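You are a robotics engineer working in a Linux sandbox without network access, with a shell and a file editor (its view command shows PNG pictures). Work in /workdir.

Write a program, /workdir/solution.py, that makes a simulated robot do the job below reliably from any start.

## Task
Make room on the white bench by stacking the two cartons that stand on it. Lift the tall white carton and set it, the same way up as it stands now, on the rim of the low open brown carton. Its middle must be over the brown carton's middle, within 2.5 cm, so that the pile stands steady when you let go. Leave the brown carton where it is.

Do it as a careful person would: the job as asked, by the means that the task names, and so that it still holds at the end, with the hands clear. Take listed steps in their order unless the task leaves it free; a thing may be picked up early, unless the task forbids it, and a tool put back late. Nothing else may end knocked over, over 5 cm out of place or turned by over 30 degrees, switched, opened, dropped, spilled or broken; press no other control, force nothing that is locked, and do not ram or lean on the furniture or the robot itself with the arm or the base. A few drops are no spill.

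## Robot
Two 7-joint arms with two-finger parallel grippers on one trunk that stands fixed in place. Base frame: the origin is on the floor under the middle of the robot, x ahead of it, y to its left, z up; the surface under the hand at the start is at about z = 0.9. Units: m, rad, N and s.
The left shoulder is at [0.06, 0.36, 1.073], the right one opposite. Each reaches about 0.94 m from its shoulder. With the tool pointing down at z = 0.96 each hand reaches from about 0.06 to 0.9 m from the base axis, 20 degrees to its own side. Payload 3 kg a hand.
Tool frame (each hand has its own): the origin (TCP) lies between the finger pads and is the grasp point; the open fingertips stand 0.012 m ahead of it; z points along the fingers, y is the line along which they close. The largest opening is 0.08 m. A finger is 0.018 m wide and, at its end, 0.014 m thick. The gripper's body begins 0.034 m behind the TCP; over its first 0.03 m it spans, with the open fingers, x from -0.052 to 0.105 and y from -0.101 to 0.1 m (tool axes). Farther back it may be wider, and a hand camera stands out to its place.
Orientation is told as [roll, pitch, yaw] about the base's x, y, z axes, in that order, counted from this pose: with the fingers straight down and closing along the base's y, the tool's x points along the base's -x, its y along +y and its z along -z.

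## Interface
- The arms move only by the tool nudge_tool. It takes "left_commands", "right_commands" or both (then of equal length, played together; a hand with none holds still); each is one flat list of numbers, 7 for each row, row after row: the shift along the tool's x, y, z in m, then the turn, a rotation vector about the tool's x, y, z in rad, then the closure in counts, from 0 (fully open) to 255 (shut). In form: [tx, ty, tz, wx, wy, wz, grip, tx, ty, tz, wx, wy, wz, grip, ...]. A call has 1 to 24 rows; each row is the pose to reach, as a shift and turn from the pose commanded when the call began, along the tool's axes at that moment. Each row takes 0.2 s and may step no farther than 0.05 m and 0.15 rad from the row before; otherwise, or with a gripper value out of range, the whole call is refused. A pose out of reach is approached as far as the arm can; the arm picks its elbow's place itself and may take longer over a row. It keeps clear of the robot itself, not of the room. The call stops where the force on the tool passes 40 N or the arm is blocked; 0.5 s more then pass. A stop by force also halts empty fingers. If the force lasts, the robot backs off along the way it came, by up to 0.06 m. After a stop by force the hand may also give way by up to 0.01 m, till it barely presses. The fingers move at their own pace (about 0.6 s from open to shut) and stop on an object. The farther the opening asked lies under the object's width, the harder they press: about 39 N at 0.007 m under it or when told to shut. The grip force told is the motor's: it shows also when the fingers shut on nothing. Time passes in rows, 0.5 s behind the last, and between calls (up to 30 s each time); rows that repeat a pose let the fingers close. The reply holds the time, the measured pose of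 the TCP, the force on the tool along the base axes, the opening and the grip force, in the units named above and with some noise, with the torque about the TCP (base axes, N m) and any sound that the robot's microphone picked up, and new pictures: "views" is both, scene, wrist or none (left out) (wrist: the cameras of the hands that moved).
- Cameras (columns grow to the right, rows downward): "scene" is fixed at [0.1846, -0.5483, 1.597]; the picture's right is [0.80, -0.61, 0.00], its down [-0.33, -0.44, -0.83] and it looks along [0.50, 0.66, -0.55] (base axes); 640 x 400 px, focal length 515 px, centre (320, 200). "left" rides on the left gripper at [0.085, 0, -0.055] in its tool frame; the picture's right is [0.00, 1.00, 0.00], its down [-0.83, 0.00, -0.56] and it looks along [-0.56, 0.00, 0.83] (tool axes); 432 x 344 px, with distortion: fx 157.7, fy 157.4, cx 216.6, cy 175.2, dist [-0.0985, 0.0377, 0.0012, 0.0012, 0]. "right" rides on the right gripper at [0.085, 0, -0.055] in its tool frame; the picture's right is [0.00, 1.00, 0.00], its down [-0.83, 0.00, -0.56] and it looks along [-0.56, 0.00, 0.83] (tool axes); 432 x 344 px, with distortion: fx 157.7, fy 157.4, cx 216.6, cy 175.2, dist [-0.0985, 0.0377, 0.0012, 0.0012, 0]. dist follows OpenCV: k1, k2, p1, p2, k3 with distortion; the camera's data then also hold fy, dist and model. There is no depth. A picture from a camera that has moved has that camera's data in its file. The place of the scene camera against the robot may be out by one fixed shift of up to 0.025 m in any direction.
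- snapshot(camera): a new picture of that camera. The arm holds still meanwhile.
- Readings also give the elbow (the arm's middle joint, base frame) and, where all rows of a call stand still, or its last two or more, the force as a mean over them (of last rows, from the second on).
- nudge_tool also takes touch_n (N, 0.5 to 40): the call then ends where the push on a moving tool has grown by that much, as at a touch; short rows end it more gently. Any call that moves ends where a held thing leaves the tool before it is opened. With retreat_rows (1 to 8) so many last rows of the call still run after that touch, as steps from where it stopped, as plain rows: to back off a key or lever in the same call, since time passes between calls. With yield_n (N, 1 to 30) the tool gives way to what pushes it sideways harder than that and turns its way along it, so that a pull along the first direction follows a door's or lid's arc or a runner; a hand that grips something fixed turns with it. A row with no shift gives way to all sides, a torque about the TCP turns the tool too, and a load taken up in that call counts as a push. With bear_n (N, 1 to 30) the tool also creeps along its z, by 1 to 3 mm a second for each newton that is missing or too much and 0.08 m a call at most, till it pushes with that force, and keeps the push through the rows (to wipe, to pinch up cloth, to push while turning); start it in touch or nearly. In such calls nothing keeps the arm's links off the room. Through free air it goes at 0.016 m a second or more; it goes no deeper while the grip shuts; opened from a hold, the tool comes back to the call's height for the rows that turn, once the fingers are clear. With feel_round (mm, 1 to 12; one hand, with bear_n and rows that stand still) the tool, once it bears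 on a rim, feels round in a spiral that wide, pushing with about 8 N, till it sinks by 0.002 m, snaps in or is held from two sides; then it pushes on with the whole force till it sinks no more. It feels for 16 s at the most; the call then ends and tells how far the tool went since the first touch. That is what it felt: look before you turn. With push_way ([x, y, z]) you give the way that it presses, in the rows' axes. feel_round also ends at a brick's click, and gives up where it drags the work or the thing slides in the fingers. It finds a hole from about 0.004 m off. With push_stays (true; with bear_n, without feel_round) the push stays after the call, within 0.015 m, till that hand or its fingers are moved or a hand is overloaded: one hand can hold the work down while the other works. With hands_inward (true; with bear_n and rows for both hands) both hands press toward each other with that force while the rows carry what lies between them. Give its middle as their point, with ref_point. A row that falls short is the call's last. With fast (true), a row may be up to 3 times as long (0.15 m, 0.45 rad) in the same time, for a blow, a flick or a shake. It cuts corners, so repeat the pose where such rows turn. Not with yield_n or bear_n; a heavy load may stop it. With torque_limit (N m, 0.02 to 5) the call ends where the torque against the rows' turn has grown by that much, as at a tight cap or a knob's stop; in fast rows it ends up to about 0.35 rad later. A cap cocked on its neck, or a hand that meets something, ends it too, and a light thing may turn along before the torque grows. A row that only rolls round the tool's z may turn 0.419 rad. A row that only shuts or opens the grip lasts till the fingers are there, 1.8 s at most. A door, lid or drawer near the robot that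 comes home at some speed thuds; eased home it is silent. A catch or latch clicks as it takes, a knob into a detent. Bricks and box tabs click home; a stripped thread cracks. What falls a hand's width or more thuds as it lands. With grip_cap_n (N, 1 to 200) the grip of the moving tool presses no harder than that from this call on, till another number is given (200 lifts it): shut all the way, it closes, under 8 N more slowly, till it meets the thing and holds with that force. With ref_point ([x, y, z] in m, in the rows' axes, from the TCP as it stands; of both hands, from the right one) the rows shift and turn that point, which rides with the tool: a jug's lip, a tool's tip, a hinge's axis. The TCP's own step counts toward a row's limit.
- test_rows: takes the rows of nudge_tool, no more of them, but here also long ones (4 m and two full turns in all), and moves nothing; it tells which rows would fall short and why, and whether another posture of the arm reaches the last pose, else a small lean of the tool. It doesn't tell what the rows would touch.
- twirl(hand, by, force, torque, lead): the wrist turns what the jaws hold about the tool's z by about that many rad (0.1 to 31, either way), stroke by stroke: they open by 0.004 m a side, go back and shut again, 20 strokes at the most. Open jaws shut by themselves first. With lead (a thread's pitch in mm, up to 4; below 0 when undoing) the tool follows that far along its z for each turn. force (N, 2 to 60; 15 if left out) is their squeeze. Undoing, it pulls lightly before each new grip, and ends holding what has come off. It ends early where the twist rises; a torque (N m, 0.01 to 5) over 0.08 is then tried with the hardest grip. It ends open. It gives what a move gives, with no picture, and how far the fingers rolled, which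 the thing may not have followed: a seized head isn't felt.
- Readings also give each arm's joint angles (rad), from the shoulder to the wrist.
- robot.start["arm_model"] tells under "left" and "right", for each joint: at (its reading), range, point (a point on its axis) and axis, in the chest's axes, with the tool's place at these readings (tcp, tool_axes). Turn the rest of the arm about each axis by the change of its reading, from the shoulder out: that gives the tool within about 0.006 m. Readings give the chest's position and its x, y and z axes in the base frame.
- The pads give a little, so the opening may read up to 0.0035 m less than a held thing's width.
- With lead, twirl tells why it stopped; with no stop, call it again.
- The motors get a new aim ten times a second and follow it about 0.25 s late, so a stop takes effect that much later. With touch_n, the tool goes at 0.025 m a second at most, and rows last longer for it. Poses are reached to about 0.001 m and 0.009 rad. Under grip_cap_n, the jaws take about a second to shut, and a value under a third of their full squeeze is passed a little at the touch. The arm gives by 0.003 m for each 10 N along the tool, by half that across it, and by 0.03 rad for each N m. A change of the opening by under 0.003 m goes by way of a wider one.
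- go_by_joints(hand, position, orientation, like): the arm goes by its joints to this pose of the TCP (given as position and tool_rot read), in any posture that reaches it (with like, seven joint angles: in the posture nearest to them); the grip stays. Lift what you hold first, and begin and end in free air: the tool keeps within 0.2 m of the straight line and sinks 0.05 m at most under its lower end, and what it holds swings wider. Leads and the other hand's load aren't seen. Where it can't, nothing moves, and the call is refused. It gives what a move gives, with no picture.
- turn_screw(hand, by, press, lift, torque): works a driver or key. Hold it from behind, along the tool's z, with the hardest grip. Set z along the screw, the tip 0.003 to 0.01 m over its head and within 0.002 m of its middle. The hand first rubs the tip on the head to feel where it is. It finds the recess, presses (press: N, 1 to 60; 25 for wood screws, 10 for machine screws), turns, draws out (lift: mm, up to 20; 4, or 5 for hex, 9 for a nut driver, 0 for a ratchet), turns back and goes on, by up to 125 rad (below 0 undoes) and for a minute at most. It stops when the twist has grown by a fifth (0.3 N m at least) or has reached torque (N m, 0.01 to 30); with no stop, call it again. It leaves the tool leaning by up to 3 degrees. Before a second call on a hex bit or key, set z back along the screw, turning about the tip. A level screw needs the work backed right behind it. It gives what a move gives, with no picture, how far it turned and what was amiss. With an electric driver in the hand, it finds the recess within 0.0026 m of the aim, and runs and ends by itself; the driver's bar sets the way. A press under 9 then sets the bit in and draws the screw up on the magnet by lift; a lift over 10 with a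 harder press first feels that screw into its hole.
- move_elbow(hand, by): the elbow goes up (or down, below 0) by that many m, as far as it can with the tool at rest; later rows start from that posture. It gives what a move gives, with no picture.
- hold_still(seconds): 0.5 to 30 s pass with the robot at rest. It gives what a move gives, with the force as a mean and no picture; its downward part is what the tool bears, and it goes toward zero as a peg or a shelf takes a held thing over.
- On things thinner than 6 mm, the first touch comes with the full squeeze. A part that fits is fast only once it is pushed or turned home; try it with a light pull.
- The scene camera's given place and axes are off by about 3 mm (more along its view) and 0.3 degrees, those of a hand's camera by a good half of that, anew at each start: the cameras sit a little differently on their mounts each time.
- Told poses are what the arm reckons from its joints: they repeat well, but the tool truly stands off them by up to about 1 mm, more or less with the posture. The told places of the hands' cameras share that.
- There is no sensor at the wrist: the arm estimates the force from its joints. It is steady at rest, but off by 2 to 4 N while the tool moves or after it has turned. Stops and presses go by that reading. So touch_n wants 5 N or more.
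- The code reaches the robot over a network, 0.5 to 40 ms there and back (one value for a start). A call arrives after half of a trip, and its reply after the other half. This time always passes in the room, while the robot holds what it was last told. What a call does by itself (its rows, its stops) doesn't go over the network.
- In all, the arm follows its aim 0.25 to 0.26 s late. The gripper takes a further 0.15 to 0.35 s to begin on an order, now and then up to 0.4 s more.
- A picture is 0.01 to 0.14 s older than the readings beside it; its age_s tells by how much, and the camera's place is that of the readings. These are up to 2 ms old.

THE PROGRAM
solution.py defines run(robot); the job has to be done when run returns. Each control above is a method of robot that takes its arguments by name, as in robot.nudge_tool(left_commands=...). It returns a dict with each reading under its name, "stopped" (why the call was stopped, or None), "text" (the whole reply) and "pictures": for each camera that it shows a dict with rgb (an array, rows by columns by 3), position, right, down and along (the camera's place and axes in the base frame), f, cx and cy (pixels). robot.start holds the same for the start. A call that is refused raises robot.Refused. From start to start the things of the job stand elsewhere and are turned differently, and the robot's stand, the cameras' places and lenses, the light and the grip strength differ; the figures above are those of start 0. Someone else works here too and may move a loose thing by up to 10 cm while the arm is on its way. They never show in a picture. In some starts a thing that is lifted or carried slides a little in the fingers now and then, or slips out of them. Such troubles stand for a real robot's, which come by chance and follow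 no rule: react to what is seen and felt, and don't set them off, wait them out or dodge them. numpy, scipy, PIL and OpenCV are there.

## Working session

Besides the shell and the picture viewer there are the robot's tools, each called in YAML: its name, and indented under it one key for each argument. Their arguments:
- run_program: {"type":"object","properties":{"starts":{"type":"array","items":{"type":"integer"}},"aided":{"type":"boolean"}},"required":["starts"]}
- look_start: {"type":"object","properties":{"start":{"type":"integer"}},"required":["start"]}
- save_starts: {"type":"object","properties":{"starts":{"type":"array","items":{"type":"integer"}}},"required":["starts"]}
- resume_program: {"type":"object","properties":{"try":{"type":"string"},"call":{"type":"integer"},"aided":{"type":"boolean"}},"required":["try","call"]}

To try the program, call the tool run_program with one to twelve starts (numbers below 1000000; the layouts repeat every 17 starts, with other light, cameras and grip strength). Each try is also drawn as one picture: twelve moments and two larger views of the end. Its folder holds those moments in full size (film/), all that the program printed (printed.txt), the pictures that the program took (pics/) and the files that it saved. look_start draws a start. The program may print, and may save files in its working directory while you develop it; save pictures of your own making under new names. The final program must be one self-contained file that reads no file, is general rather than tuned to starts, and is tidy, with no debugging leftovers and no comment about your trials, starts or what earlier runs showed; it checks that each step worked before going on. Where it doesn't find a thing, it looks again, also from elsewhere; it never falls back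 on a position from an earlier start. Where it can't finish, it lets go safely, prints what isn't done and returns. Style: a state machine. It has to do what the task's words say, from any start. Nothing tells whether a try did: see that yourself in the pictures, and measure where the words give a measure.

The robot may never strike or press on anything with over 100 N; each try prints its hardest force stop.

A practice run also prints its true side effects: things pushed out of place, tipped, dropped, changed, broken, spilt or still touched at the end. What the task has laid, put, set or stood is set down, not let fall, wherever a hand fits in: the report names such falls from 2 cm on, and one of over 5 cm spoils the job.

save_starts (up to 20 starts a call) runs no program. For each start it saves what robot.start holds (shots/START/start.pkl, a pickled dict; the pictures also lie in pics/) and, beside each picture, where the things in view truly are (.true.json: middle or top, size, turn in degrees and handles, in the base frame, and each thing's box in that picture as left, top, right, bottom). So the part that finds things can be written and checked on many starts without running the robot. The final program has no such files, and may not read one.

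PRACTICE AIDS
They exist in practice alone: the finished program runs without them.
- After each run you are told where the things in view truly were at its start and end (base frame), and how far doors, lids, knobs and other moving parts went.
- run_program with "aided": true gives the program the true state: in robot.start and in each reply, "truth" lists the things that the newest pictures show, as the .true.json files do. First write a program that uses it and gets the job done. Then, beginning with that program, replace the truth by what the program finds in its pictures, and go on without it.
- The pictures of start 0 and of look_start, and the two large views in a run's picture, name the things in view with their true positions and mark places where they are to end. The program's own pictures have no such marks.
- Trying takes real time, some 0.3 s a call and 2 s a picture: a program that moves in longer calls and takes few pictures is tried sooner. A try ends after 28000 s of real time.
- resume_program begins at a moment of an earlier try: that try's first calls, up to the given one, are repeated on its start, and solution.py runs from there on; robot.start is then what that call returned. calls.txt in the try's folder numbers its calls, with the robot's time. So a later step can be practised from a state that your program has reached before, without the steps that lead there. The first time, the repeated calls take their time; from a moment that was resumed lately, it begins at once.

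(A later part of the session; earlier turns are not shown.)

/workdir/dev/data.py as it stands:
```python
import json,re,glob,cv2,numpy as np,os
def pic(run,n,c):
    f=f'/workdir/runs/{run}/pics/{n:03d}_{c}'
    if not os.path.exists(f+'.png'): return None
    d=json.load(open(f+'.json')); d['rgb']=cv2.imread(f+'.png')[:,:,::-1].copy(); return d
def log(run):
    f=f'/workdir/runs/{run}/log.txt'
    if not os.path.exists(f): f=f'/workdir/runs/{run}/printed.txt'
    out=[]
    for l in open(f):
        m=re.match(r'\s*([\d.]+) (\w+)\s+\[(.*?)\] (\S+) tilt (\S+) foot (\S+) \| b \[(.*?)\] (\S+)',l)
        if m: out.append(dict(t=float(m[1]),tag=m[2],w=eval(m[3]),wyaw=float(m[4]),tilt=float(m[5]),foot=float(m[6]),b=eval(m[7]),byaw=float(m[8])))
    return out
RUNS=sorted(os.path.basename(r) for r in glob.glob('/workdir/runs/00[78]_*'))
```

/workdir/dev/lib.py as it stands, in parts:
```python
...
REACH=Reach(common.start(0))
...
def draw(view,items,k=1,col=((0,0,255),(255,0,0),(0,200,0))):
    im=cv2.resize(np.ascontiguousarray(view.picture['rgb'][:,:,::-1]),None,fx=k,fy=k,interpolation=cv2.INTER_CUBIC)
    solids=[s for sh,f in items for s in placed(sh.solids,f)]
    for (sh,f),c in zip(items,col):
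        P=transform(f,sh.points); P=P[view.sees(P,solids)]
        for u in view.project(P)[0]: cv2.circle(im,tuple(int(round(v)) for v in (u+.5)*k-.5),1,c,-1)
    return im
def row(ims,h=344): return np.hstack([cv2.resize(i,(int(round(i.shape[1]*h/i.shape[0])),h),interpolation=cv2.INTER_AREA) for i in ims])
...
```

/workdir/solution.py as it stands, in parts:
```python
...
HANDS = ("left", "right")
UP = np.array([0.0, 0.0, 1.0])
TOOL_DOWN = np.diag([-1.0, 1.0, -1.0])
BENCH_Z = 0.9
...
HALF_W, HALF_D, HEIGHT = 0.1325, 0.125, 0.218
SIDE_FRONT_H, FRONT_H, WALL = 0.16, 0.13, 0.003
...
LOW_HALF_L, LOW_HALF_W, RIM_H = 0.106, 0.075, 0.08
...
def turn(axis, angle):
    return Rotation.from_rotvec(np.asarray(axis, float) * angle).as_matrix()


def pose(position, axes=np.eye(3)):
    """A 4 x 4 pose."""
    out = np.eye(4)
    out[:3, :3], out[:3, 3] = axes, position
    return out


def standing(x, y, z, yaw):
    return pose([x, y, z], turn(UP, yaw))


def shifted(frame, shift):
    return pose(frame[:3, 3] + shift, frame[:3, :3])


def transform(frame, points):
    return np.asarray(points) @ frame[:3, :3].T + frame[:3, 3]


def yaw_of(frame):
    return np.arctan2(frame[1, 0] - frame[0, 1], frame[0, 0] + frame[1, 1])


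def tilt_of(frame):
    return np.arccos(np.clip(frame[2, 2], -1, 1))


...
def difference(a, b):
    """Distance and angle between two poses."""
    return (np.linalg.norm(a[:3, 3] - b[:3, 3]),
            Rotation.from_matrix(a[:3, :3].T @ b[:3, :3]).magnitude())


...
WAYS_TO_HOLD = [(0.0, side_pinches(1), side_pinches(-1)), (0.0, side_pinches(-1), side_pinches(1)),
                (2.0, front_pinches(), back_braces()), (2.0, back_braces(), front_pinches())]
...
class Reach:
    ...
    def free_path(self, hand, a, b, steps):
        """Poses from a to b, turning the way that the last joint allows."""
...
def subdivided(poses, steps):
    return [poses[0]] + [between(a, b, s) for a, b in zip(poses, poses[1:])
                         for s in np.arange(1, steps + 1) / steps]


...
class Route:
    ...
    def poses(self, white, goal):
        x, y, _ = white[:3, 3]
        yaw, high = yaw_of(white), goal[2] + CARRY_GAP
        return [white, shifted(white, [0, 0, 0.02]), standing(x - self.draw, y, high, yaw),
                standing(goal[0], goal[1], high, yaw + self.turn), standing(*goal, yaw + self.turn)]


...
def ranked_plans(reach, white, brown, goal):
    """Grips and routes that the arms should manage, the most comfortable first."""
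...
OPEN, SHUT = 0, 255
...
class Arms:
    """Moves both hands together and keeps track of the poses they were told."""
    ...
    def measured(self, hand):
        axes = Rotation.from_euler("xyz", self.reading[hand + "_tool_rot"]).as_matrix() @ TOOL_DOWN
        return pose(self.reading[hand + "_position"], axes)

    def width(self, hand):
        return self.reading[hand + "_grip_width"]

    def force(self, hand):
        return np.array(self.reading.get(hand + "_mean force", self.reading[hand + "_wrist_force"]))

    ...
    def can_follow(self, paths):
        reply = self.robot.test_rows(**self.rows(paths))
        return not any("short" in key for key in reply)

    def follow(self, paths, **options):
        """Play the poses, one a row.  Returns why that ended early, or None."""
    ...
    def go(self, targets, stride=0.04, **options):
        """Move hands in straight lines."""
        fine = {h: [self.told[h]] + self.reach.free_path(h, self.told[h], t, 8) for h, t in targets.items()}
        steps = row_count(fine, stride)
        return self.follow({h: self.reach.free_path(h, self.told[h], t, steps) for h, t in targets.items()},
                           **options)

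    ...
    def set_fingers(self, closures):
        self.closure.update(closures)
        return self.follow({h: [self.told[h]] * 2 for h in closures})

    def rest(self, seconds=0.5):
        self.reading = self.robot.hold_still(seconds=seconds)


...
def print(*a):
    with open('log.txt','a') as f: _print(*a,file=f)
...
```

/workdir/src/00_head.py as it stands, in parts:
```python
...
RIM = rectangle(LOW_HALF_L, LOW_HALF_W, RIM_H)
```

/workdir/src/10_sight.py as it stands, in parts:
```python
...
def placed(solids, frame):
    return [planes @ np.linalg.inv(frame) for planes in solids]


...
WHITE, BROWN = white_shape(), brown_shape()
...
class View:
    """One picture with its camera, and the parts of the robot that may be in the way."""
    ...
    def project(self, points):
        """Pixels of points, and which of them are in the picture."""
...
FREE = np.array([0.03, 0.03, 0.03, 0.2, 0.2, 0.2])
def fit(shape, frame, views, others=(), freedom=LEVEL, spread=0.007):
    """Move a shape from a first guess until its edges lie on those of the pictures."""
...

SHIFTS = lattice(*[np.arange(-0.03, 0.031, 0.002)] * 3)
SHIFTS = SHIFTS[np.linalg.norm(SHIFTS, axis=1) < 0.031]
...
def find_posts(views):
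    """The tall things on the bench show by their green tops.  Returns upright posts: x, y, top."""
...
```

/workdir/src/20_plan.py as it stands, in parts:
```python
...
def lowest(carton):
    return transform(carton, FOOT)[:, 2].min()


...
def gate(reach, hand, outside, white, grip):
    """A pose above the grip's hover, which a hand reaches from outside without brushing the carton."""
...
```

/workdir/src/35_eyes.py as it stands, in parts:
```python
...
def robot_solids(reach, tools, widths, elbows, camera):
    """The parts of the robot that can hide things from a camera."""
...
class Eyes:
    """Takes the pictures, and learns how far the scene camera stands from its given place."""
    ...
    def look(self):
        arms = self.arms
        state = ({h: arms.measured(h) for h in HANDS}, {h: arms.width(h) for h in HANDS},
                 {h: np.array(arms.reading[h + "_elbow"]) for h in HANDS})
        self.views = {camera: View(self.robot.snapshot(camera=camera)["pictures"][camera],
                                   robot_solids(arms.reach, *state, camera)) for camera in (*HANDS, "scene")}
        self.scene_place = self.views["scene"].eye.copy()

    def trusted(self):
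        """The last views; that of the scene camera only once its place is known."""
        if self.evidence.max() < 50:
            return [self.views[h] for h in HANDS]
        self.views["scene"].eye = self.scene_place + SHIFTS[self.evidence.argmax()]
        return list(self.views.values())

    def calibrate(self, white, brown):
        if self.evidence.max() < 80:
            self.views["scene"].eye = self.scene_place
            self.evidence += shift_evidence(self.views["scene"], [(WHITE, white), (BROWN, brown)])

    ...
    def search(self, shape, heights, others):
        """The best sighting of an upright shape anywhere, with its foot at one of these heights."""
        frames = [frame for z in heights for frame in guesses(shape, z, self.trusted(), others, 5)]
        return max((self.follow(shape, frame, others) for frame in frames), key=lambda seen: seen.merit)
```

```bash
cd /workdir; cat > src/40_job.py <<'E'


# ------------------------------------------------------------------- the job

def lookout(x, y, z, yaw=0):
    """Mirrored poses of the two hands, fingers down."""
    return {hand: pose([x, side * y, z], turn(UP, -side * np.radians(yaw)) @ TOOL_DOWN)
            for hand, side in zip(HANDS, (1, -1))}


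LOOKOUTS = [lookout(0.42, 0.26, 1.38), lookout(0.36, 0.34, 1.42, 25), lookout(0.52, 0.2, 1.42),
            lookout(0.33, 0.17, 1.36)]
CENTRED = 0.016             # what is accepted of the 0.025 allowed, leaving the rest to the cameras' error
MAX_STEPS = 120


class Job:
    """The state machine.  Each state is a method that returns the next, or None at the end."""

    def __init__(self, robot):
        self.arms = Arms(robot)
        self.eyes = Eyes(robot, self.arms)
        self.reach = self.arms.reach
        self.white = self.brown = self.posts = self.plan = None
        self.origin, self.bites, self.waypoints = None, {}, []
        self.regrips = 0
        self.unfinished = "the white carton is not on the brown one"

    def run(self):
        state = self.survey
        for _ in range(MAX_STEPS):
            state = state()
            if state is None:
                return

    # -- knowledge

    @property
    def goal(self):
        return self.brown[:3, 3] + RIM_H * UP

    def offset(self):
        return np.linalg.norm((transform(self.white, [0, 0, HEIGHT / 2]) - self.goal)[:2])

    def see_white(self, freedom=LEVEL):
        """Follow the white carton from where it should be.  Returns whether it was there."""
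        seen = self.eyes.follow(WHITE, self.white, placed(BROWN.solids, self.brown), freedom)
        if seen.edges < 0.5:
            return False
        self.white = seen.frame
        return True

    def see_brown(self):
        """Check on the brown carton, as far as it is in view.  Returns whether it has moved."""
        others = placed(WHITE.solids, self.white)
        here = seen = self.eyes.follow(BROWN, self.brown, others)
        if here.votes > 25 and here.merit < 1.5:
            elsewhere = self.eyes.search(BROWN, [BENCH_Z], others)
            if elsewhere.merit > 2 * here.merit:
                seen = elsewhere
        moved = seen.merit > 1.5 and seen.doubt[:2].max() < 0.0015 and difference(seen.frame, self.brown)[0] > 0.009
        if moved:
            self.brown = seen.frame
        return moved

    # -- states

    def survey(self):
        """Find both cartons from above."""
        for tools in LOOKOUTS:
            self.arms.go(tools)
            self.eyes.look()
            white = self.eyes.search(WHITE, [BENCH_Z], [])
            brown = self.eyes.search(BROWN, [BENCH_Z], placed(WHITE.solids, white.frame))
            if self.posts is None:
                self.posts = find_posts([self.eyes.views[h] for h in HANDS])
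            if white.merit > 2 and brown.merit > 1:
                self.white, self.brown = white.frame, brown.frame
                self.eyes.calibrate(self.white, self.brown)
                return self.choose
        return self.give_up("the cartons were not found")

    def choose(self):
        """Pick grips and a route, have the robot check them, and go above the carton."""
        arms = self.arms
        for plan in ranked_plans(self.reach, self.white, self.brown, self.posts)[:25]:
            above = {h: gate(self.reach, h, arms.told[h], self.white, g) for h, g in plan.grips.items()}
            if any(tool is None for tool in above.values()):
                continue
            route = subdivided(plan.route.poses(self.white, self.goal), 2)
            if arms.can_follow({h: self.reach.free_path(h, arms.told[h], above[h], 5) + [self.white @ g.hover]
                                + [p @ g.hold for p in route] + [route[-1] @ g.hover]
                                for h, g in plan.grips.items()}):
                self.plan = plan
                return self.withdraw if arms.go(above) else self.approach
        return self.give_up("no way was found to reach the white carton and the brown one")

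    def approach(self):
        """Close in by stages, looking before each."""
        for stage, options in (("hover", {"stride": 0.03}), ("ready", {"stride": 0.01, "touch_n": 12})):
            before = self.white
            self.eyes.look()
            if not self.see_white() or difference(before, self.white)[0] > 0.02 or self.see_brown():
                return self.withdraw
            self.eyes.calibrate(self.white, self.brown)
            if self.arms.go(self.plan.tools(self.white, stage), **options):
                return self.withdraw
        return self.grip

    def grip(self):
        arms, grips = self.arms, self.plan.grips
        arms.set_fingers({h: SHUT for h in HANDS})
        if self.empty_hands():
            return self.release
        for hand, grip in grips.items():
            if not grip.pinches:
                idle = arms.force(hand)
                arms.go({hand: self.white @ shifted(grip.hold, [0, BRACE_PRELOAD, 0])}, 0.005)
                if (idle - arms.force(hand)) @ self.white[:3, 1] < 5:
                    return self.release
        self.eyes.look()
        if not self.see_white() or self.see_brown():
            return self.release
        self.origin, self.bites = self.white, self.depths()
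        self.waypoints = stages(self.plan.route.poses(self.white, self.goal)[:-1])
        return self.carry

    def empty_hands(self):
        return [h for h, g in self.plan.grips.items() if g.pinches and self.arms.width(h) < WALL / 2]

    def depths(self):
        """How high each hand is on the carton."""
        return {h: (np.linalg.inv(self.white) @ self.arms.measured(h))[2, 3] for h in HANDS}

    def move_carton(self, target, stride=0.02, **options):
        """Take the carton from where it was last seen to the target, and look where it is then."""
        hand = next(h for h, g in self.plan.grips.items() if g.pinches)
        in_hand = np.linalg.inv(self.arms.measured(hand)) @ self.white
        trouble = self.arms.carry(HANDS, self.white, target, stride, **options)
        self.white = self.arms.measured(hand) @ in_hand
        self.eyes.look()
        return trouble, self.see_white(FREE)

    def carry(self):
        """One stage of the route."""
        trouble, seen = self.move_carton(self.waypoints.pop(0))
        if trouble or self.empty_hands() or not seen:
            return self.rescue
        self.see_brown()
        return self.carry if self.waypoints else self.lower

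    def lower(self):
        """Set the carton on the rim."""
        target = standing(*self.goal, yaw_of(self.white))
        trouble, seen = self.move_carton(shifted(target, 0.012 * UP), 0.01)
        if trouble or self.empty_hands() or not seen:
            return self.rescue
        for _ in range(3):
            trouble, seen = self.move_carton(shifted(target, -0.005 * UP), 0.004, touch_n=6)
            if self.white[2, 3] < target[2, 3] + 0.005 and tilt_of(self.white) < np.radians(2):
                break
        return self.release

    def release(self):
        arms = self.arms
        for hand, grip in self.plan.grips.items():
            if not grip.pinches:
                arms.go({hand: shifted(arms.told[hand], -0.022 * self.white[:3, 1])}, 0.005)
        arms.set_fingers({h: OPEN for h, g in self.plan.grips.items() if g.pinches})
        return self.withdraw

    def withdraw(self):
        arms = self.arms
        arms.go(self.plan.tools(self.white, "hover"), 0.02)
        self.eyes.look()
        self.see_white(FREE)
        self.see_brown()
        above = {h: gate(self.reach, h, LOOKOUTS[0][h], self.white, g) for h, g in self.plan.grips.items()}
        arms.go({h: arms.told[h] if tool is None else tool for h, tool in above.items()})
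        arms.closure = {h: OPEN for h in HANDS}
        return self.inspect if self.white[2, 3] > BENCH_Z + RIM_H / 2 else self.survey

    def inspect(self):
        self.arms.go(LOOKOUTS[0])
        self.eyes.look()
        self.see_white(FREE)
        self.see_brown()
        if self.offset() < CENTRED:
            self.unfinished = None
            return None
        return self.choose

    def rescue(self):
        for _ in range(2):
            self.arms.rest(1.0)
            self.eyes.look()
            self.see_white(FREE)
        return self.give_up("the carton slipped")

    def give_up(self, reason):
        self.unfinished += ": " + reason


BRACE_PRELOAD = 0.012


def stages(poses, longest=0.09):
    """The poses after the first, with more between them so that no stage is long."""
    out = []
    for a, b in zip(poses, poses[1:]):
        distance, angle = difference(a, b)
        out += subdivided([a, b], int(np.ceil(max(distance / longest, angle / 0.4, 0.1))))[1:]
    return out


def run(robot):
    job = Job(robot)
    job.run()
    print(f"Not done: {job.unfinished}." if job.unfinished else "The white carton stands on the brown one.")
E
cat > dev/harness.py <<'E'


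# ---- dev harness
import pickle as _pk, time as _time
def _log(*a):
    with open('log.txt','a') as f: print(*a,file=f)
def _f(T):
    if T is None: return '-'
    r=Rotation.from_matrix(turn(UP,-yaw_of(T))@T[:3,:3]).as_rotvec()
    c=transform(T,[0,0,.109])
    return '(%.3f %.3f z%.3f y%.1f t%.1f,%.1f)'%(c[0],c[1],T[2,3],np.degrees(yaw_of(T)),*np.degrees(r[:2]))
def _desc(p):
    def g(x):
        for w,(c,a,b) in enumerate(WAYS_TO_HOLD):
            if any(x is y for y in a): return 'way%d L%d'%(w,[x is y for y in a].index(True))
            if any(x is y for y in b): return 'R%d'%[x is y for y in b].index(True)
    return '%s %s %s'%(g(p.grips['left']),g(p.grips['right']),p.route)
class _Rec:
    def __init__(s,robot): s._r=robot; s.start=robot.start; s.Refused=robot.Refused; s.n=0; s.known={}; s.rec=[]; s.last=robot.start
    def __getattr__(s,name):
        def call(**k):
            r=getattr(s._r,name)(**k); s.n+=1
            s.known.update({t['name']:t for t in r.get('truth',[])})
            s.rec.append((s.n,name,k,{a:b for a,b in r.items() if a!='pictures'}))
            _pk.dump(s.rec,open('rec.pkl','wb'))
            if name=='test_rows': _log('   #%d test'%s.n,r['text'][:150].replace('\n',' '))
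            elif name!='snapshot':
                snd=[v for a,v in r.items() if 'sound' in a or 'heard' in a]
                _log('   #%d t%.1f %s'%(s.n,r['clock'],name[:5]),*['%s %.1f'%(np.round(r[h+'_wrist_force']).astype(int).tolist(),r[h+'_grip_width']*1000) for h in HANDS],(r['stopped'] or '')[:110],*snd)
            elif k['camera']=='scene' and s.known:
                w,b=s.known.get('narrow parts carton'),s.known.get('small carton')
                if w and b: _log('   #%d TRUE'%s.n,w['centre'],w['yaw'],'tilt',w['tilt'],'foot',w['foot_top_z'][0],'| b',b['centre'][:2],b['yaw'])
            return r
        return call
def _wrap(cls,name,show):
    f=getattr(cls,name)
    def g(s,*a,**k):
        r=f(s,*a,**k); show(s,r,a,k); return r
    g.__name__=name; setattr(cls,name,g)
_depth=[0]
def _sight(tag):
    def show(s,r,a,k):
        if _depth[0]==0: _log('     %s %s %s e%.2f c%.2f n%d m%.1f d%.1f v%d'%(tag,a[0].colour,_f(r.frame),r.edges,r.colours,r.votes,r.merit,r.doubt[:2].max()*1000,len(s.trusted())))
    return show
_wrap(Eyes,'follow',_sight('follow'))
for _n in ('search','hunt'):
  if hasattr(Eyes,_n):
    def _mk(_s,_n):
        def _search(s,*a,**k):
            _depth[0]+=1; r=_s(s,*a,**k); _depth[0]-=1; _sight(_n)(s,r,a,k); return r
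        return _search
    setattr(Eyes,_n,_mk(getattr(Eyes,_n),_n))
_wrap(Eyes,'calibrate',lambda s,r,a,k:_log('     shift',(SHIFTS[s.evidence.argmax()]*1000).round(),round(s.evidence.max())))
for _n in STATES if 'STATES' in globals() else ('survey','choose','approach','grip','carry','lower','release','withdraw','inspect','rescue'):
    _wrap(Job,_n,(lambda n:lambda s,r,a,k:_log('%s -> %s'%(n,getattr(r,'__name__',r)),_desc(s.plan) if n=='choose' and s.plan else '',
        {h:round((d-s.bites[h])*1000) for h,d in s.depths().items()} if n=='carry' and s.bites else ''))(_n))
_run=run
def run(robot):
    t=_time.time(); _run(_Rec(robot)); _log('real time %.0f'%(_time.time()-t))
E
cat > build.sh <<'E'
#!/bin/bash
cd /workdir
if [ "$1" = final ]; then cat src/*.py > solution.py; else cat src/*.py dev/harness.py "$@" > solution.py; fi
python3 -c "import ast;ast.parse(open('/workdir/solution.py').read())" && wc -l solution.py
E
chmod +x build.sh; ./build.sh
```

```text
1054 solution.py
```

run_program:
  starts: [1,8,13]

```text
start 1: the program ran to its end; ended at 21 s after 34 calls; force stops 0; side effects: parts carton is still touched; picture: runs/009_start1/film.png
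truly, at the start (base frame, m): narrow parts carton middle [0.478, -0.086, 1.009], turned 95.0 degrees; small carton middle [0.656, 0.181, 0.94], turned -12.0 degrees; foam block middle [0.547, -0.08, 1.006], turned 95.0 degrees; cordless screwdriver middle [0.867, 0.433, 1.055], turned -90.0 degrees; conveyor roller middle [0.733, -0.31, 0.881], turned to 0.0 degrees (shut 0.0, open 360.0); conveyor roller middle [0.491, -0.31, 0.881], turned to 0.0 degrees (shut 0.0, open 360.0); steel dish middle [0.625, 0.425, 0.91], turned -90.0 degrees; conveyor roller middle [0.733, -0.361, 0.881], turned to 0.0 degrees (shut 0.0, open 360.0); conveyor roller middle [0.491, -0.361, 0.881], turned to 0.0 degrees (shut 0.0, open 360.0)
truly, at the end (base frame, m): narrow parts carton middle [0.494, -0.116, 1.045], turned 87.0 degrees; small carton middle [0.656, 0.181, 0.94], turned -12.0 degrees; foam block middle [0.563, -0.12, 1.042], turned 86.0 degrees; conveyor roller middle [0.491, -0.31, 0.881], turned to 0.0 degrees (shut 0.0, open 360.0); conveyor roller middle [0.491, -0.361, 0.881], turned to 0.0 degrees (shut 0.0, open 360.0); conveyor roller middle [0.491, -0.412, 0.881], turned to 0.0 degrees (shut 0.0, open 360.0); conveyor roller middle [0.491, -0.462, 0.881], turned to 0.0 degrees (shut 0.0, open 360.0); conveyor roller middle [0.733, -0.31, 0.881], turned to 0.0 degrees (shut 0.0, open 360.0); conveyor roller middle [0.733, -0.361, 0.881], turned to 0.0 degrees (shut 0.0, open 360.0); conveyor roller middle [0.491, -0.513, 0.881], turned to 0.0 degrees (shut 0.0, open 360.0); conveyor roller middle [0.733, -0.412, 0.881], turned to 0.0 degrees (shut 0.0, open 360.0); conveyor roller middle [0.491, -0.564, 0.881], turned to 0.0 degrees (shut 0.0, open 360.0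); conveyor roller middle [0.733, -0.463, 0.881], turned to 0.0 degrees (shut 0.0, open 360.0)
truly, parts that move: conveyor roller turns from 0 (shut) to 360 (open) degrees: 0 at the start, 0 to 0 on the way, 0 at the end; conveyor roller turns from 0 (shut) to 360 (open) degrees: 0 at the start, 0 to 0 on the way, 0 at the end; conveyor roller turns from 0 (shut) to 360 (open) degrees: 0 at the start, 0 to 0 on the way, 0 at the end; conveyor roller turns from 0 (shut) to 360 (open) degrees: 0 at the start, 0 to 0 on the way, 0 at the end; conveyor roller turns from 0 (shut) to 360 (open) degrees: 0 at the start, 0 to 0 on the way, 0 at the end; conveyor roller turns from 0 (shut) to 360 (open) degrees: 0 at the start, 0 to 0 on the way, 0 at the end; conveyor roller turns from 0 (shut) to 360 (open) degrees: 0 at the start, 0 to 0 on the way, 0 at the end; conveyor roller turns from 0 (shut) to 360 (open) degrees: 0 at the start, 0 to 0 on the way, 0 at the end
Not done: the white carton is not on the brown one: the carton slipped.

start 8: the program ran to its end; ended at 40 s after 62 calls; force stops 0; side effects: none; picture: runs/009_start8/film.png
truly, at the start (base frame, m): narrow parts carton middle [0.6, -0.108, 1.009], turned 0.0 degrees; small carton middle [0.634, 0.151, 0.94], turned 21.0 degrees; foam block middle [0.6, -0.177, 1.006], turned 0.0 degrees; direction switch middle [0.794, 0.382, 1.133], turned to -12.0 degrees (shut -12.0, open 12.0); conveyor roller middle [0.683, -0.36, 0.881], turned to 0.0 degrees (shut 0.0, open 360.0); steel dish middle [0.589, 0.375, 0.91], turned -90.0 degrees; conveyor roller middle [0.441, -0.36, 0.881], turned to 0.0 degrees (shut 0.0, open 360.0); conveyor roller middle [0.683, -0.411,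 0.881], turned to 0.0 degrees (shut 0.0, open 360.0); conveyor roller middle [0.441, -0.411, 0.881], turned to 0.0 degrees (shut 0.0, open 360.0); red earthing clip middle [0.821, -0.619, 1.222], turned to 0.0 degrees (shut 0.0, open 75.0); conveyor roller middle [0.683, -0.462, 0.881], turned to 0.0 degrees (shut 0.0, open 360.0); cordless screwdriver middle [0.817, 0.383, 1.055], turned -90.0 degrees; conveyor roller middle [0.441, -0.462, 0.881], turned to 0.0 degrees (shut 0.0, open 360.0)
truly, at the end (base frame, m): narrow parts carton middle [0.637, 0.142, 1.089], turned 0.0 degrees; small carton middle [0.635, 0.152, 0.94], turned 21.0 degrees; foam block middle [0.637, 0.073, 1.086], turned 0.0 degrees
truly, parts that move: direction switch turns from -12 (shut) to 12 (open) degrees: -12 at the start, -12 to -12 on the way, -12 at the end; conveyor roller turns from 0 (shut) to 360 (open) degrees: 0 at the start, 0 to 0 on the way, 0 at the end; conveyor roller turns from 0 (shut) to 360 (open) degrees: 0 at the start, 0 to 0 on the way, 0 at the end; conveyor roller turns from 0 (shut) to 360 (open) degrees: 0 at the start, 0 to 0 on the way, 0 at the end; conveyor roller turns from 0 (shut) to 360 (open) degrees: 0 at the start, 0 to 0 on the way, 0 at the end; red earthing clip turns from 0 (shut) to 75 (open) degrees: 0 at the start, 0 to 0 on the way, 0 at the end; conveyor roller turns from 0 (shut) to 360 (open) degrees: 0 at the start, 0 to 0 on the way, 0 at the end; conveyor roller turns from 0 (shut) to 360 (open) degrees: 0 at the start, 0 to 0 on the way, 0 at the end
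The white carton stands on the brown one.

start 13: the program ran to its end; ended at 46 s after 68 calls; force stops 0; side effects: none; picture: runs/009_start13/film.png
truly, at the start (base frame, m): narrow parts carton middle [0.572, -0.129, 1.009], turned -175.0 degrees; small carton middle [0.618, 0.2, 0.94], turned 144.0 degrees; foam block middle [0.566, -0.061, 1.006], turned -175.0 degrees; conveyor roller middle [0.441, -0.31, 0.881], turned to 0.0 degrees (shut 0.0, open 360.0); black screw middle [0.551, 0.412, 0.907], turned 8.0 degrees; conveyor roller middle [0.441, -0.361, 0.881], turned to 0.0 degrees (shut 0.0, open 360.0); black screw middle [0.565, 0.415, 0.907], turned 175.0 degrees; steel dish middle [0.556, 0.425, 0.91], turned -90.0 degrees; black screw middle [0.541, 0.433, 0.907], turned 165.0 degrees; black screw middle [0.579, 0.426, 0.907], turned 175.0 degrees; black screw middle [0.56, 0.44, 0.907], turned 177.0 degrees
truly, at the end (base frame, m): narrow parts carton middle [0.618, 0.211, 1.089], turned 169.0 degrees; small carton middle [0.617, 0.203, 0.94], turned 144.0 degrees; foam block middle [0.631, 0.277, 1.086], turned 169.0 degrees
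truly, parts that move: conveyor roller turns from 0 (shut) to 360 (open) degrees: 0 at the start, 0 to 0 on the way, 0 at the end; conveyor roller turns from 0 (shut) to 360 (open) degrees: 0 at the start, 0 to 0 on the way, 0 at the end; conveyor roller turns from 0 (shut) to 360 (open) degrees: 0 at the start, 0 to 0 on the way, 0 at the end; conveyor roller turns from 0 (shut) to 360 (open) degrees: 0 at the start, 0 to 0 on the way, 0 at the end; conveyor roller turns from 0 (shut) to 360 (open) degrees: 0 at the start, 0 to 0 on the way, 0 at the end; conveyor roller turns from 0 (shut) to 360 (open) degrees: 0 at the start, 0 to 0 on the way, 0 at the end; conveyor roller turns from 0 (shut) to 360 (open) degrees: 0 at the start, 0 to 0 on the way, 0 at the end; conveyor roller turns from 0 (shut) to 360 (open) degrees: 0 at the start, 0 to 0 on the way, 0 at the end
The white carton stands on the brown one.
```

```bash
cd /workdir; cat runs/009_start1/log.txt; cat runs/009_start8/log.txt
```

```text
   #1 t2.0 nudge [1, -1, 0] 79.9 [2, 0, 0] 79.9 
     search white (0.476 -0.086 z0.900 y94.7 t-0.0,0.0) e0.70 c0.93 n234 m6.0 d0.4 v2
     search brown (0.655 0.177 z0.900 y168.2 t0.0,-0.0) e0.63 c0.99 n68 m3.1 d1.0 v2
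     shift [  2.  -6. -14.] 125
survey -> choose  
   #5 test every row is in reach
   #6 t7.7 nudge [-1, 0, 1] 79.9 [0, 2, -2] 79.9 
choose -> approach way0 L1 R1 Route(turn=np.float64(0.0), draw=0, cost=0.0) 
     follow white (0.476 -0.086 z0.900 y94.9 t-0.0,-0.0) e0.76 c0.99 n282 m8.3 d0.3 v3
     follow brown (0.656 0.177 z0.900 y168.1 t0.0,-0.0) e0.65 c1.00 n172 m5.3 d0.4 v3
     shift [  2.  -6. -14.] 125
   #10 t9.2 nudge [-2, 0, 1] 79.9 [0, 2, 0] 79.9 
     follow white (0.476 -0.086 z0.900 y94.7 t0.0,0.0) e0.76 c0.89 n237 m6.2 d0.4 v3
     follow brown (0.655 0.178 z0.900 y168.2 t0.0,-0.0) e0.65 c1.00 n176 m5.3 d0.4 v3
     shift [  2.  -6. -14.] 125
   #14 t12.6 nudge [-1, 1, -1] 79.9 [0, -2, 2] 79.9 
approach -> grip  
   #15 t14.7 nudge [-1, 1, 0] 2.9 [0, -2, 3] 2.9 
     follow white (0.476 -0.087 z0.900 y94.5 t0.0,0.0) e0.68 c1.00 n120 m4.8 d0.5 v3
     follow brown (0.655 0.178 z0.900 y168.3 t0.0,-0.0) e0.61 c0.98 n180 m4.6 d0.4 v3
grip -> carry  
   #19 t16.0 nudge [0, 0, -5] 2.9 [0, -1, -3] 2.9 
     follow white (0.477 -0.086 z0.919 y95.0 t-0.1,0.3) e0.79 c0.89 n146 m5.2 d0.5 v3
     follow brown (0.656 0.178 z0.900 y168.2 t0.0,-0.0) e0.61 c0.98 n184 m4.6 d0.4 v3
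carry -> carry  {'left': 2, 'right': 0}
   #23 t17.5 nudge [-2, 0, -1] 0.0 [1, -2, -6] 9.1 
     follow white (0.476 -0.093 z0.964 y95.4 t-1.9,2.2) e0.44 c0.96 n137 m2.0 d0.7 v3
carry -> rescue  {'left': 2, 'right': -1}
   #27 t19.2 hold_ [-1, 1, -2] 0.0 [0, -3, -6] 9.1 
     follow white (0.476 -0.092 z0.964 y95.4 t-2.0,1.9) e0.45 c0.95 n135 m2.1 d0.7 v3
   #31 t21.0 hold_ [0, 1, -2] 0.0 [1, -3, -6] 9.1 
     follow white (0.476 -0.092 z0.964 y95.4 t-2.1,1.5) e0.43 c0.95 n133 m1.9 d0.7 v3
rescue -> None  
real time 60
   #1 t1.5 nudge [0, -2, -2] 80.2 [2, -1, -2] 80.2 
     search white (0.599 -0.110 z0.900 y-1.0 t-0.0,0.0) e0.69 c1.00 n222 m6.5 d0.4 v2
     search brown (0.635 0.146 z0.900 y20.9 t0.0,0.0) e0.52 c0.99 n93 m2.6 d0.8 v2
     shift [ -4. -10. -20.] 125
survey -> choose  
   #5 test every row is in reach
   #6 t8.3 nudge [1, 0, 1] 80.2 [0, 3, 0] 80.2 
choose -> approach way2 L0 R0 Route(turn=np.float64(0.0), draw=0, cost=0.0) 
     follow white (0.598 -0.110 z0.900 y-0.2 t-0.0,-0.0) e0.66 c0.98 n305 m6.9 d0.3 v3
     follow brown (0.634 0.145 z0.900 y21.2 t-0.0,0.0) e0.67 c1.00 n155 m5.3 d0.4 v3
     shift [ -4. -10. -20.] 125
   #10 t11.3 nudge [1, 0, 0] 80.2 [0, 5, -3] 80.2 
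     follow white (0.597 -0.112 z0.900 y-0.3 t-0.0,-0.0) e0.63 c0.98 n216 m5.4 d0.4 v3
     follow brown (0.634 0.146 z0.900 y21.4 t0.0,0.0) e0.63 c1.00 n158 m4.8 d0.4 v3
     shift [ -4. -10. -20.] 125
   #14 t14.6 nudge [-1, 0, 2] 80.2 [0, -1, 1] 80.2 
approach -> grip  
   #15 t16.1 nudge [-1, 2, 2] 3.0 [0, -2, 0] 0.0 
   #16 t17.8 nudge [-2, 8, 2] 3.0 [0, -11, 1] 0.0 
     follow white (0.597 -0.109 z0.900 y-0.2 t-0.0,-0.0) e0.55 c0.99 n139 m3.5 d0.4 v3
     follow brown (0.635 0.146 z0.900 y21.2 t0.0,0.0) e0.68 c1.00 n131 m4.9 d0.4 v3
grip -> carry  
   #20 t18.9 nudge [-1, 10, -6] 3.0 [0, -12, 0] 0.0 
     follow white (0.598 -0.106 z0.920 y0.3 t-0.2,-0.6) e0.61 c0.98 n139 m4.1 d0.5 v3
     follow brown (0.635 0.146 z0.900 y21.1 t0.0,-0.0) e0.66 c1.00 n145 m4.9 d0.4 v3
carry -> carry  {'left': -3, 'right': -2}
   #24 t20.2 nudge [0, 10, -6] 3.0 [0, -12, 1] 0.0 
     follow white (0.598 -0.108 z0.973 y0.2 t-0.2,-0.3) e0.62 c0.98 n132 m4.2 d0.5 v3
     follow brown (0.634 0.146 z0.900 y21.3 t0.0,0.0) e0.66 c1.00 n170 m5.3 d0.3 v3
carry -> carry  {'left': -4, 'right': -2}
   #28 t21.6 nudge [0, 11, -6] 3.0 [1, -11, 0] 0.0 
     follow white (0.598 -0.108 z1.024 y-0.1 t0.5,0.0) e0.64 c0.99 n129 m4.3 d0.5 v3
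     follow brown (0.634 0.146 z0.900 y21.4 t0.0,0.0) e0.67 c1.00 n164 m5.4 d0.4 v3
carry -> carry  {'left': -4, 'right': 0}
   #32 t23.3 nudge [0, 11, -5] 3.0 [0, -11, 1] 0.0 
     follow white (0.608 -0.024 z1.025 y-0.3 t0.5,0.2) e0.64 c0.97 n127 m4.2 d0.5 v3
     follow brown (0.633 0.146 z0.900 y22.7 t0.0,-0.0) e0.57 c1.00 n111 m3.4 d0.4 v3
carry -> carry  {'left': -5, 'right': 2}
   #36 t25.1 nudge [-2, 9, -5] 3.0 [-1, -14, 1] 0.0 
     follow white (0.621 0.060 z1.026 y-0.5 t-0.9,0.6) e0.62 c1.00 n125 m4.1 d0.5 v3
     follow brown (0.635 0.144 z0.900 y19.5 t0.0,0.0) e0.57 c1.00 n62 m2.6 d0.6 v3
carry -> carry  {'left': -4, 'right': -1}
   #40 t26.8 nudge [-1, 10, -6] 3.0 [1, -11, 0] 0.0 
     follow white (0.635 0.148 z1.019 y0.5 t1.9,-0.7) e0.61 c0.99 n128 m4.0 d0.5 v3
     follow brown (0.630 0.148 z0.900 y20.7 t0.0,0.0) e0.68 c1.00 n21 m2.0 d1.7 v3
carry -> lower  {'left': -2, 'right': 9}
   #44 t28.3 nudge [-2, 9, -6] 3.0 [0, -11, 1] 0.0 
     follow white (0.635 0.146 z0.992 y0.3 t0.3,0.1) e0.66 c0.99 n126 m4.5 d0.5 v3
   #48 t30.2 nudge [-1, 3, 0] 3.0 [0, -6, 1] 0.0 stopped in row 5 (left hand): the force on the tool changed by as much as was asked; the commanded pose now li
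     follow white (0.635 0.144 z0.981 y0.5 t-0.5,-1.0) e0.66 c0.99 n142 m4.8 d0.5 v3
lower -> release  
   #52 t31.9 nudge [0, 0, -1] 3.0 [1, 0, 2] 0.0 
   #53 t33.6 nudge [1, 2, -2] 79.8 [0, 0, 2] 0.0 
release -> withdraw  
   #54 t34.9 nudge [0, 1, 1] 79.8 [-1, 0, 0] 0.0 
     follow white (0.634 0.141 z0.979 y-0.3 t0.1,-0.3) e0.70 c1.00 n196 m6.3 d0.4 v3
     follow brown (0.644 0.150 z0.900 y19.0 t0.0,0.0) e0.64 c1.00 n7 m1.0 d7.8 v3
   #58 t36.4 nudge [1, 0, 0] 79.8 [1, 0, 0] 0.0 
withdraw -> inspect  
   #59 t39.7 nudge [0, 1, 0] 79.8 [0, -6, 2] 79.4 
     follow white (0.636 0.139 z0.978 y-0.3 t-0.5,-0.1) e0.71 c1.00 n321 m8.3 d0.3 v3
     follow brown (0.636 0.147 z0.900 y22.3 t0.0,0.0) e0.32 c0.79 n14 m0.2 d5.2 v3
inspect -> None  
real time 111
```

View /workdir/runs/009_start1/film.png

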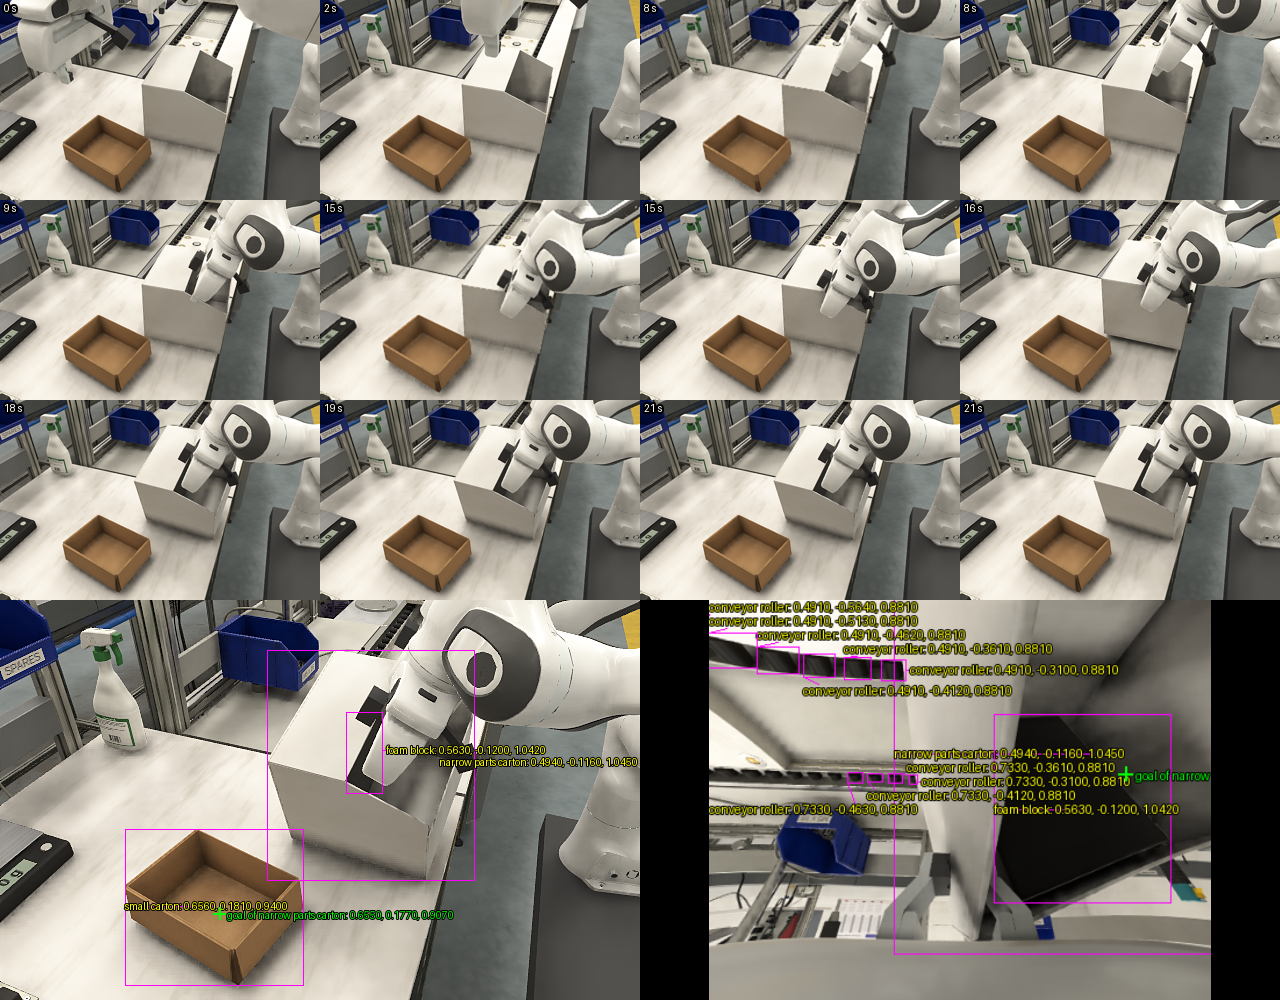

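```bash
cd /workdir; python3 - <<'E'
s=open('src/10_sight.py').read()
a=s.index('SHIFTS = lattice')
s=s[:a]+'''def rough_scores(shape, frames, view, slack):
    """For many poses at once: how much of the shape lies within slack of a like-turned edge."""
    slopes, bins = view.gradients[shape.colour], 8
    steep = (slopes ** 2).sum(2)
    crests = cv2.Canny(*(np.int16(16 * slopes[..., k]) for k in range(2)), 16, 16, L2gradient=True) > 0
    facing = np.arctan2(slopes[..., 1], slopes[..., 0])
    radius = view.picture["f"] * slack / np.linalg.norm(transform(frames[0], shape.points).mean(0) - view.eye)
    maps = np.array([cv2.GaussianBlur(cv2.dilate(
        np.float32(crests * steep / (steep + 6) * (np.cos(2 * (facing - np.pi * b / bins)) > 0.8)),
        np.ones((2 * int(radius) + 1,) * 2)), (0, 0), radius / 2) for b in range(bins)])
    maps -= maps.mean(0)
    points, directions = (np.einsum("nij,kj->nki", frames[:, :3, :3], v[::4]) for v in (shape.points, shape.directions))
    points += frames[:, None, :3, 3]
    pixels, inside = view.project(points)
    du, dv = np.moveaxis(view.project(points + 0.002 * directions)[0] - pixels, -1, 0)
    turned = np.rint(np.arctan2(du, -dv) * bins / np.pi).astype(int) % bins
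    columns, rows = np.moveaxis(np.where(inside[..., None], np.rint(pixels), 0).astype(int), -1, 0)
    return (maps[turned, rows, columns] * inside).sum(1)


def scattered(frames, pivot, shifts, turns, count):
    """Poses strewn around the given ones: turned about a point of theirs, and shifted."""
    random = np.random.default_rng(count)
    out = np.array(frames)[random.integers(len(frames), size=count)]
    anchor = out[:, :3, :3] @ pivot + out[:, :3, 3] + random.uniform(-1, 1, (count, 3)) * shifts
    out[:, :3, :3] = Rotation.from_rotvec(random.uniform(-1, 1, (count, 3)) * turns).as_matrix() @ out[:, :3, :3]
    out[:, :3, 3] = anchor - out[:, :3, :3] @ pivot
    return out


def hunt(shape, around, pivot, shifts, turns, views):
    """Likely poses of a shape that has been shifted and turned by up to these amounts."""
    frames = [around]
    for scale, slack, keep in ((1.0, 0.014, 60), (0.25, 0.008, 40), (0.1, 0.004, 400)):
        frames = scattered(frames, pivot, scale * np.array(shifts), scale * np.array(turns), 12000)
        frames = frames[np.argsort(-sum(rough_scores(shape, frames, view, slack) for view in views))[:keep]]
    distinct = []
    for frame in frames:
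        if len(distinct) < 6 and all(np.abs(transform(frame, RIM) - transform(other, RIM)).max() > 0.012
                                     for other in distinct):
            distinct.append(frame)
    return distinct


'''+s[a:]
open('src/10_sight.py','w').write(s)
E
cat >> dev/lib.py <<'E'
def rec_views(run,n,shift=(0,0,-.013)):
    """views of the look whose first snapshot is call n (or the first look after it)"""
    rec=pickle.load(open(f'/workdir/runs/{run}/rec.pkl','rb'))
    while rec[n-1][1]!='snapshot': n+=1
    rd=[r for k,nm,a,r in rec[:n] if 'left_position' in r][-1]
    tools={h:pose(rd[h+'_position'],Rotation.from_euler('xyz',rd[h+'_tool_rot']).as_matrix()@TOOL_DOWN) for h in HANDS}
    st=(tools,{h:rd[h+'_grip_width'] for h in HANDS},{h:np.array(rd[h+'_elbow']) for h in HANDS})
    V={c:View(data.pic(run,n+i,c),robot_solids(REACH,*st,c)) for i,c in enumerate((*HANDS,'scene'))}
    V['scene'].eye+=shift
    return V,tools
def fs(T):
    r=Rotation.from_matrix(turn(UP,-yaw_of(T))@T[:3,:3]).as_rotvec(); c=transform(T,[0,0,.109])
    return '(%.3f %.3f %.3f low %.3f y%.1f t%.1f,%.1f)'%(*c,lowest(T),np.degrees(yaw_of(T)),*np.degrees(r[:2]))
E
cat > dev/t10.py <<'E'
from lib import *
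V,tools=rec_views('009_start1',27,(.002,-.006,-.014)); vs=list(V.values())
exp=standing(.477,-.086,.972,np.radians(95)); piv=(np.linalg.inv(exp)@tools['right'])[:3,3]
for nm,a in (('pivot',(exp,piv,[.015]*3,[.55,.55,.25])),('free',(shifted(exp,[0,0,-.04]),np.array([0,0,.1]),[.08,.08,.06],[.45,.45,.35]))):
    t0=time.time(); F=hunt(WHITE,*a,vs); t1=time.time()
    S=[fit(WHITE,f,vs,[],FREE) for f in F]; print(nm,'%.1f %.1f'%(t1-t0,time.time()-t1))
    for s in S: print('  ',fs(s.frame),'e%.2f m%.1f'%(s.edges,s.merit))
best=max(S,key=lambda s:s.merit)
cv2.imwrite('pics/m1.png',row([draw(v,[(WHITE,best.frame)],2) for v in vs],450))
E
python3 dev/t10.py
```

```text
Traceback (most recent call last):
  File "/workdir/dev/t10.py", line 2, in <module>
    V,tools=rec_views('009_start1',27,(.002,-.006,-.014)); vs=list(V.values())
            ~~~~~~~~~^^^^^^^^^^^^^^^^^^^^^^^^^^^^^^^^^^^^
  File "/workdir/dev/lib.py", line 43, in rec_views
    V={c:View(data.pic(run,n+i,c),robot_solids(REACH,*st,c)) for i,c in enumerate((*HANDS,'scene'))}
         ~~~~^^^^^^^^^^^^^^^^^^^^^^^^^^^^^^^^^^^^^^^^^^^^^^^
  File "/workdir/src/10_sight.py", line 108, in __init__
    self.eye = np.array(picture["position"], float)
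                        ~~~~~~~^^^^^^^^^^^^
TypeError: 'NoneType' object is not subscriptable
```

View /workdir/pics/m1.png

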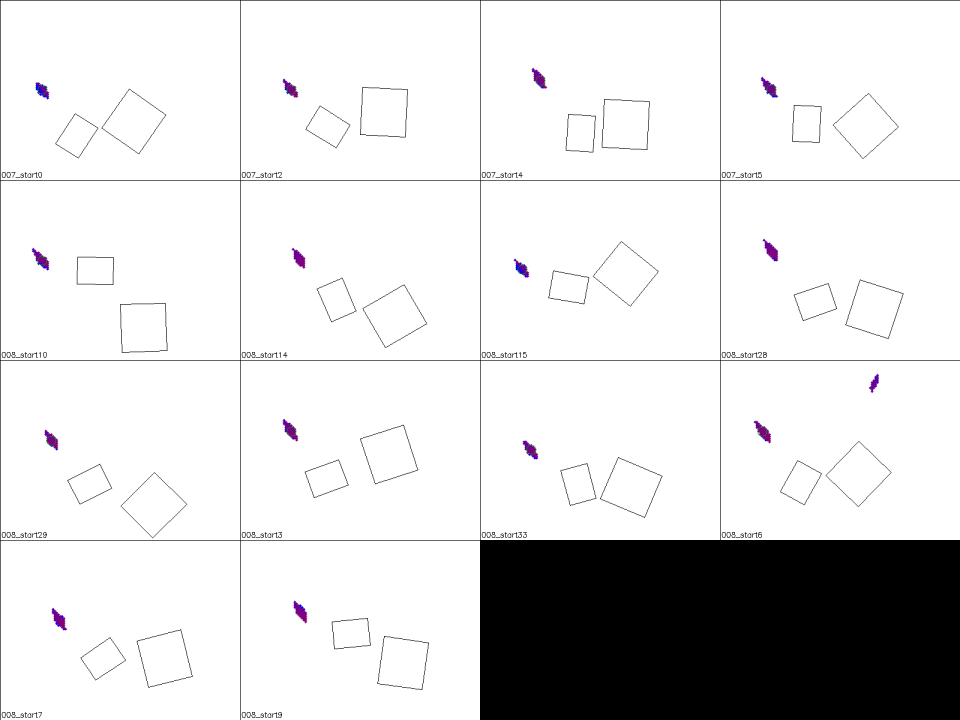

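```bash
cd /workdir; ls runs/009_start1/pics | grep png | tr '\n' ' '; head -12 runs/009_start1/calls.txt | cut -c1-150
```

```text
000_left.png 000_right.png 000_scene.png 002_left.png 003_right.png 004_scene.png 008_left.png 009_right.png 010_scene.png 012_left.png 013_right.png 014_scene.png 018_left.png 019_right.png 020_scene.png 022_left.png 023_right.png 024_scene.png 026_left.png 027_right.png 028_scene.png 030_left.png 031_right.png 032_scene.png 034_left.png 035_right.png 036_scene.png 1 2.0 s nudge_tool
2 2.0 s snapshot
3 2.1 s snapshot
4 2.1 s snapshot
5 5.7 s test_rows
6 7.7 s nudge_tool
7 7.8 s snapshot
8 7.8 s snapshot
9 7.9 s snapshot
10 9.2 s nudge_tool
11 9.2 s snapshot
12 9.3 s snapshot
```

```bash
cd /workdir; python3 - <<'E'
s=open('dev/lib.py').read()
s=s.replace("    V={c:View(data.pic(run,n+i,c)","    nums=sorted(int(f.split('/')[-1][:3]) for f in _g.glob(f'/workdir/runs/{run}/pics/*.png'))[3:]; k=sum(r[1]=='snapshot' for r in rec[:n-1])\n    V={c:View(data.pic(run,nums[k+i],c)")
open('dev/lib.py','w').write(s)
E
python3 dev/t10.py
```

```text
pivot 4.0 0.1
   (0.493 -0.117 1.043 low 0.899 y86.8 t0.0,17.6) e0.71 m6.7
free 4.7 0.5
   (0.493 -0.117 1.043 low 0.899 y86.8 t0.0,17.6) e0.71 m6.7
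   (0.493 -0.117 1.043 low 0.899 y86.9 t0.0,17.5) e0.69 m6.2
   (0.494 -0.117 1.043 low 0.898 y86.9 t-0.4,17.6) e0.67 m5.7
   (0.495 -0.118 1.042 low 0.896 y87.1 t-1.0,17.6) e0.64 m5.2
   (0.495 -0.103 1.037 low 0.901 y89.3 t0.4,12.7) e0.39 m1.9
   (0.497 -0.126 1.040 low 0.901 y88.7 t-0.9,14.0) e0.46 m2.7
```

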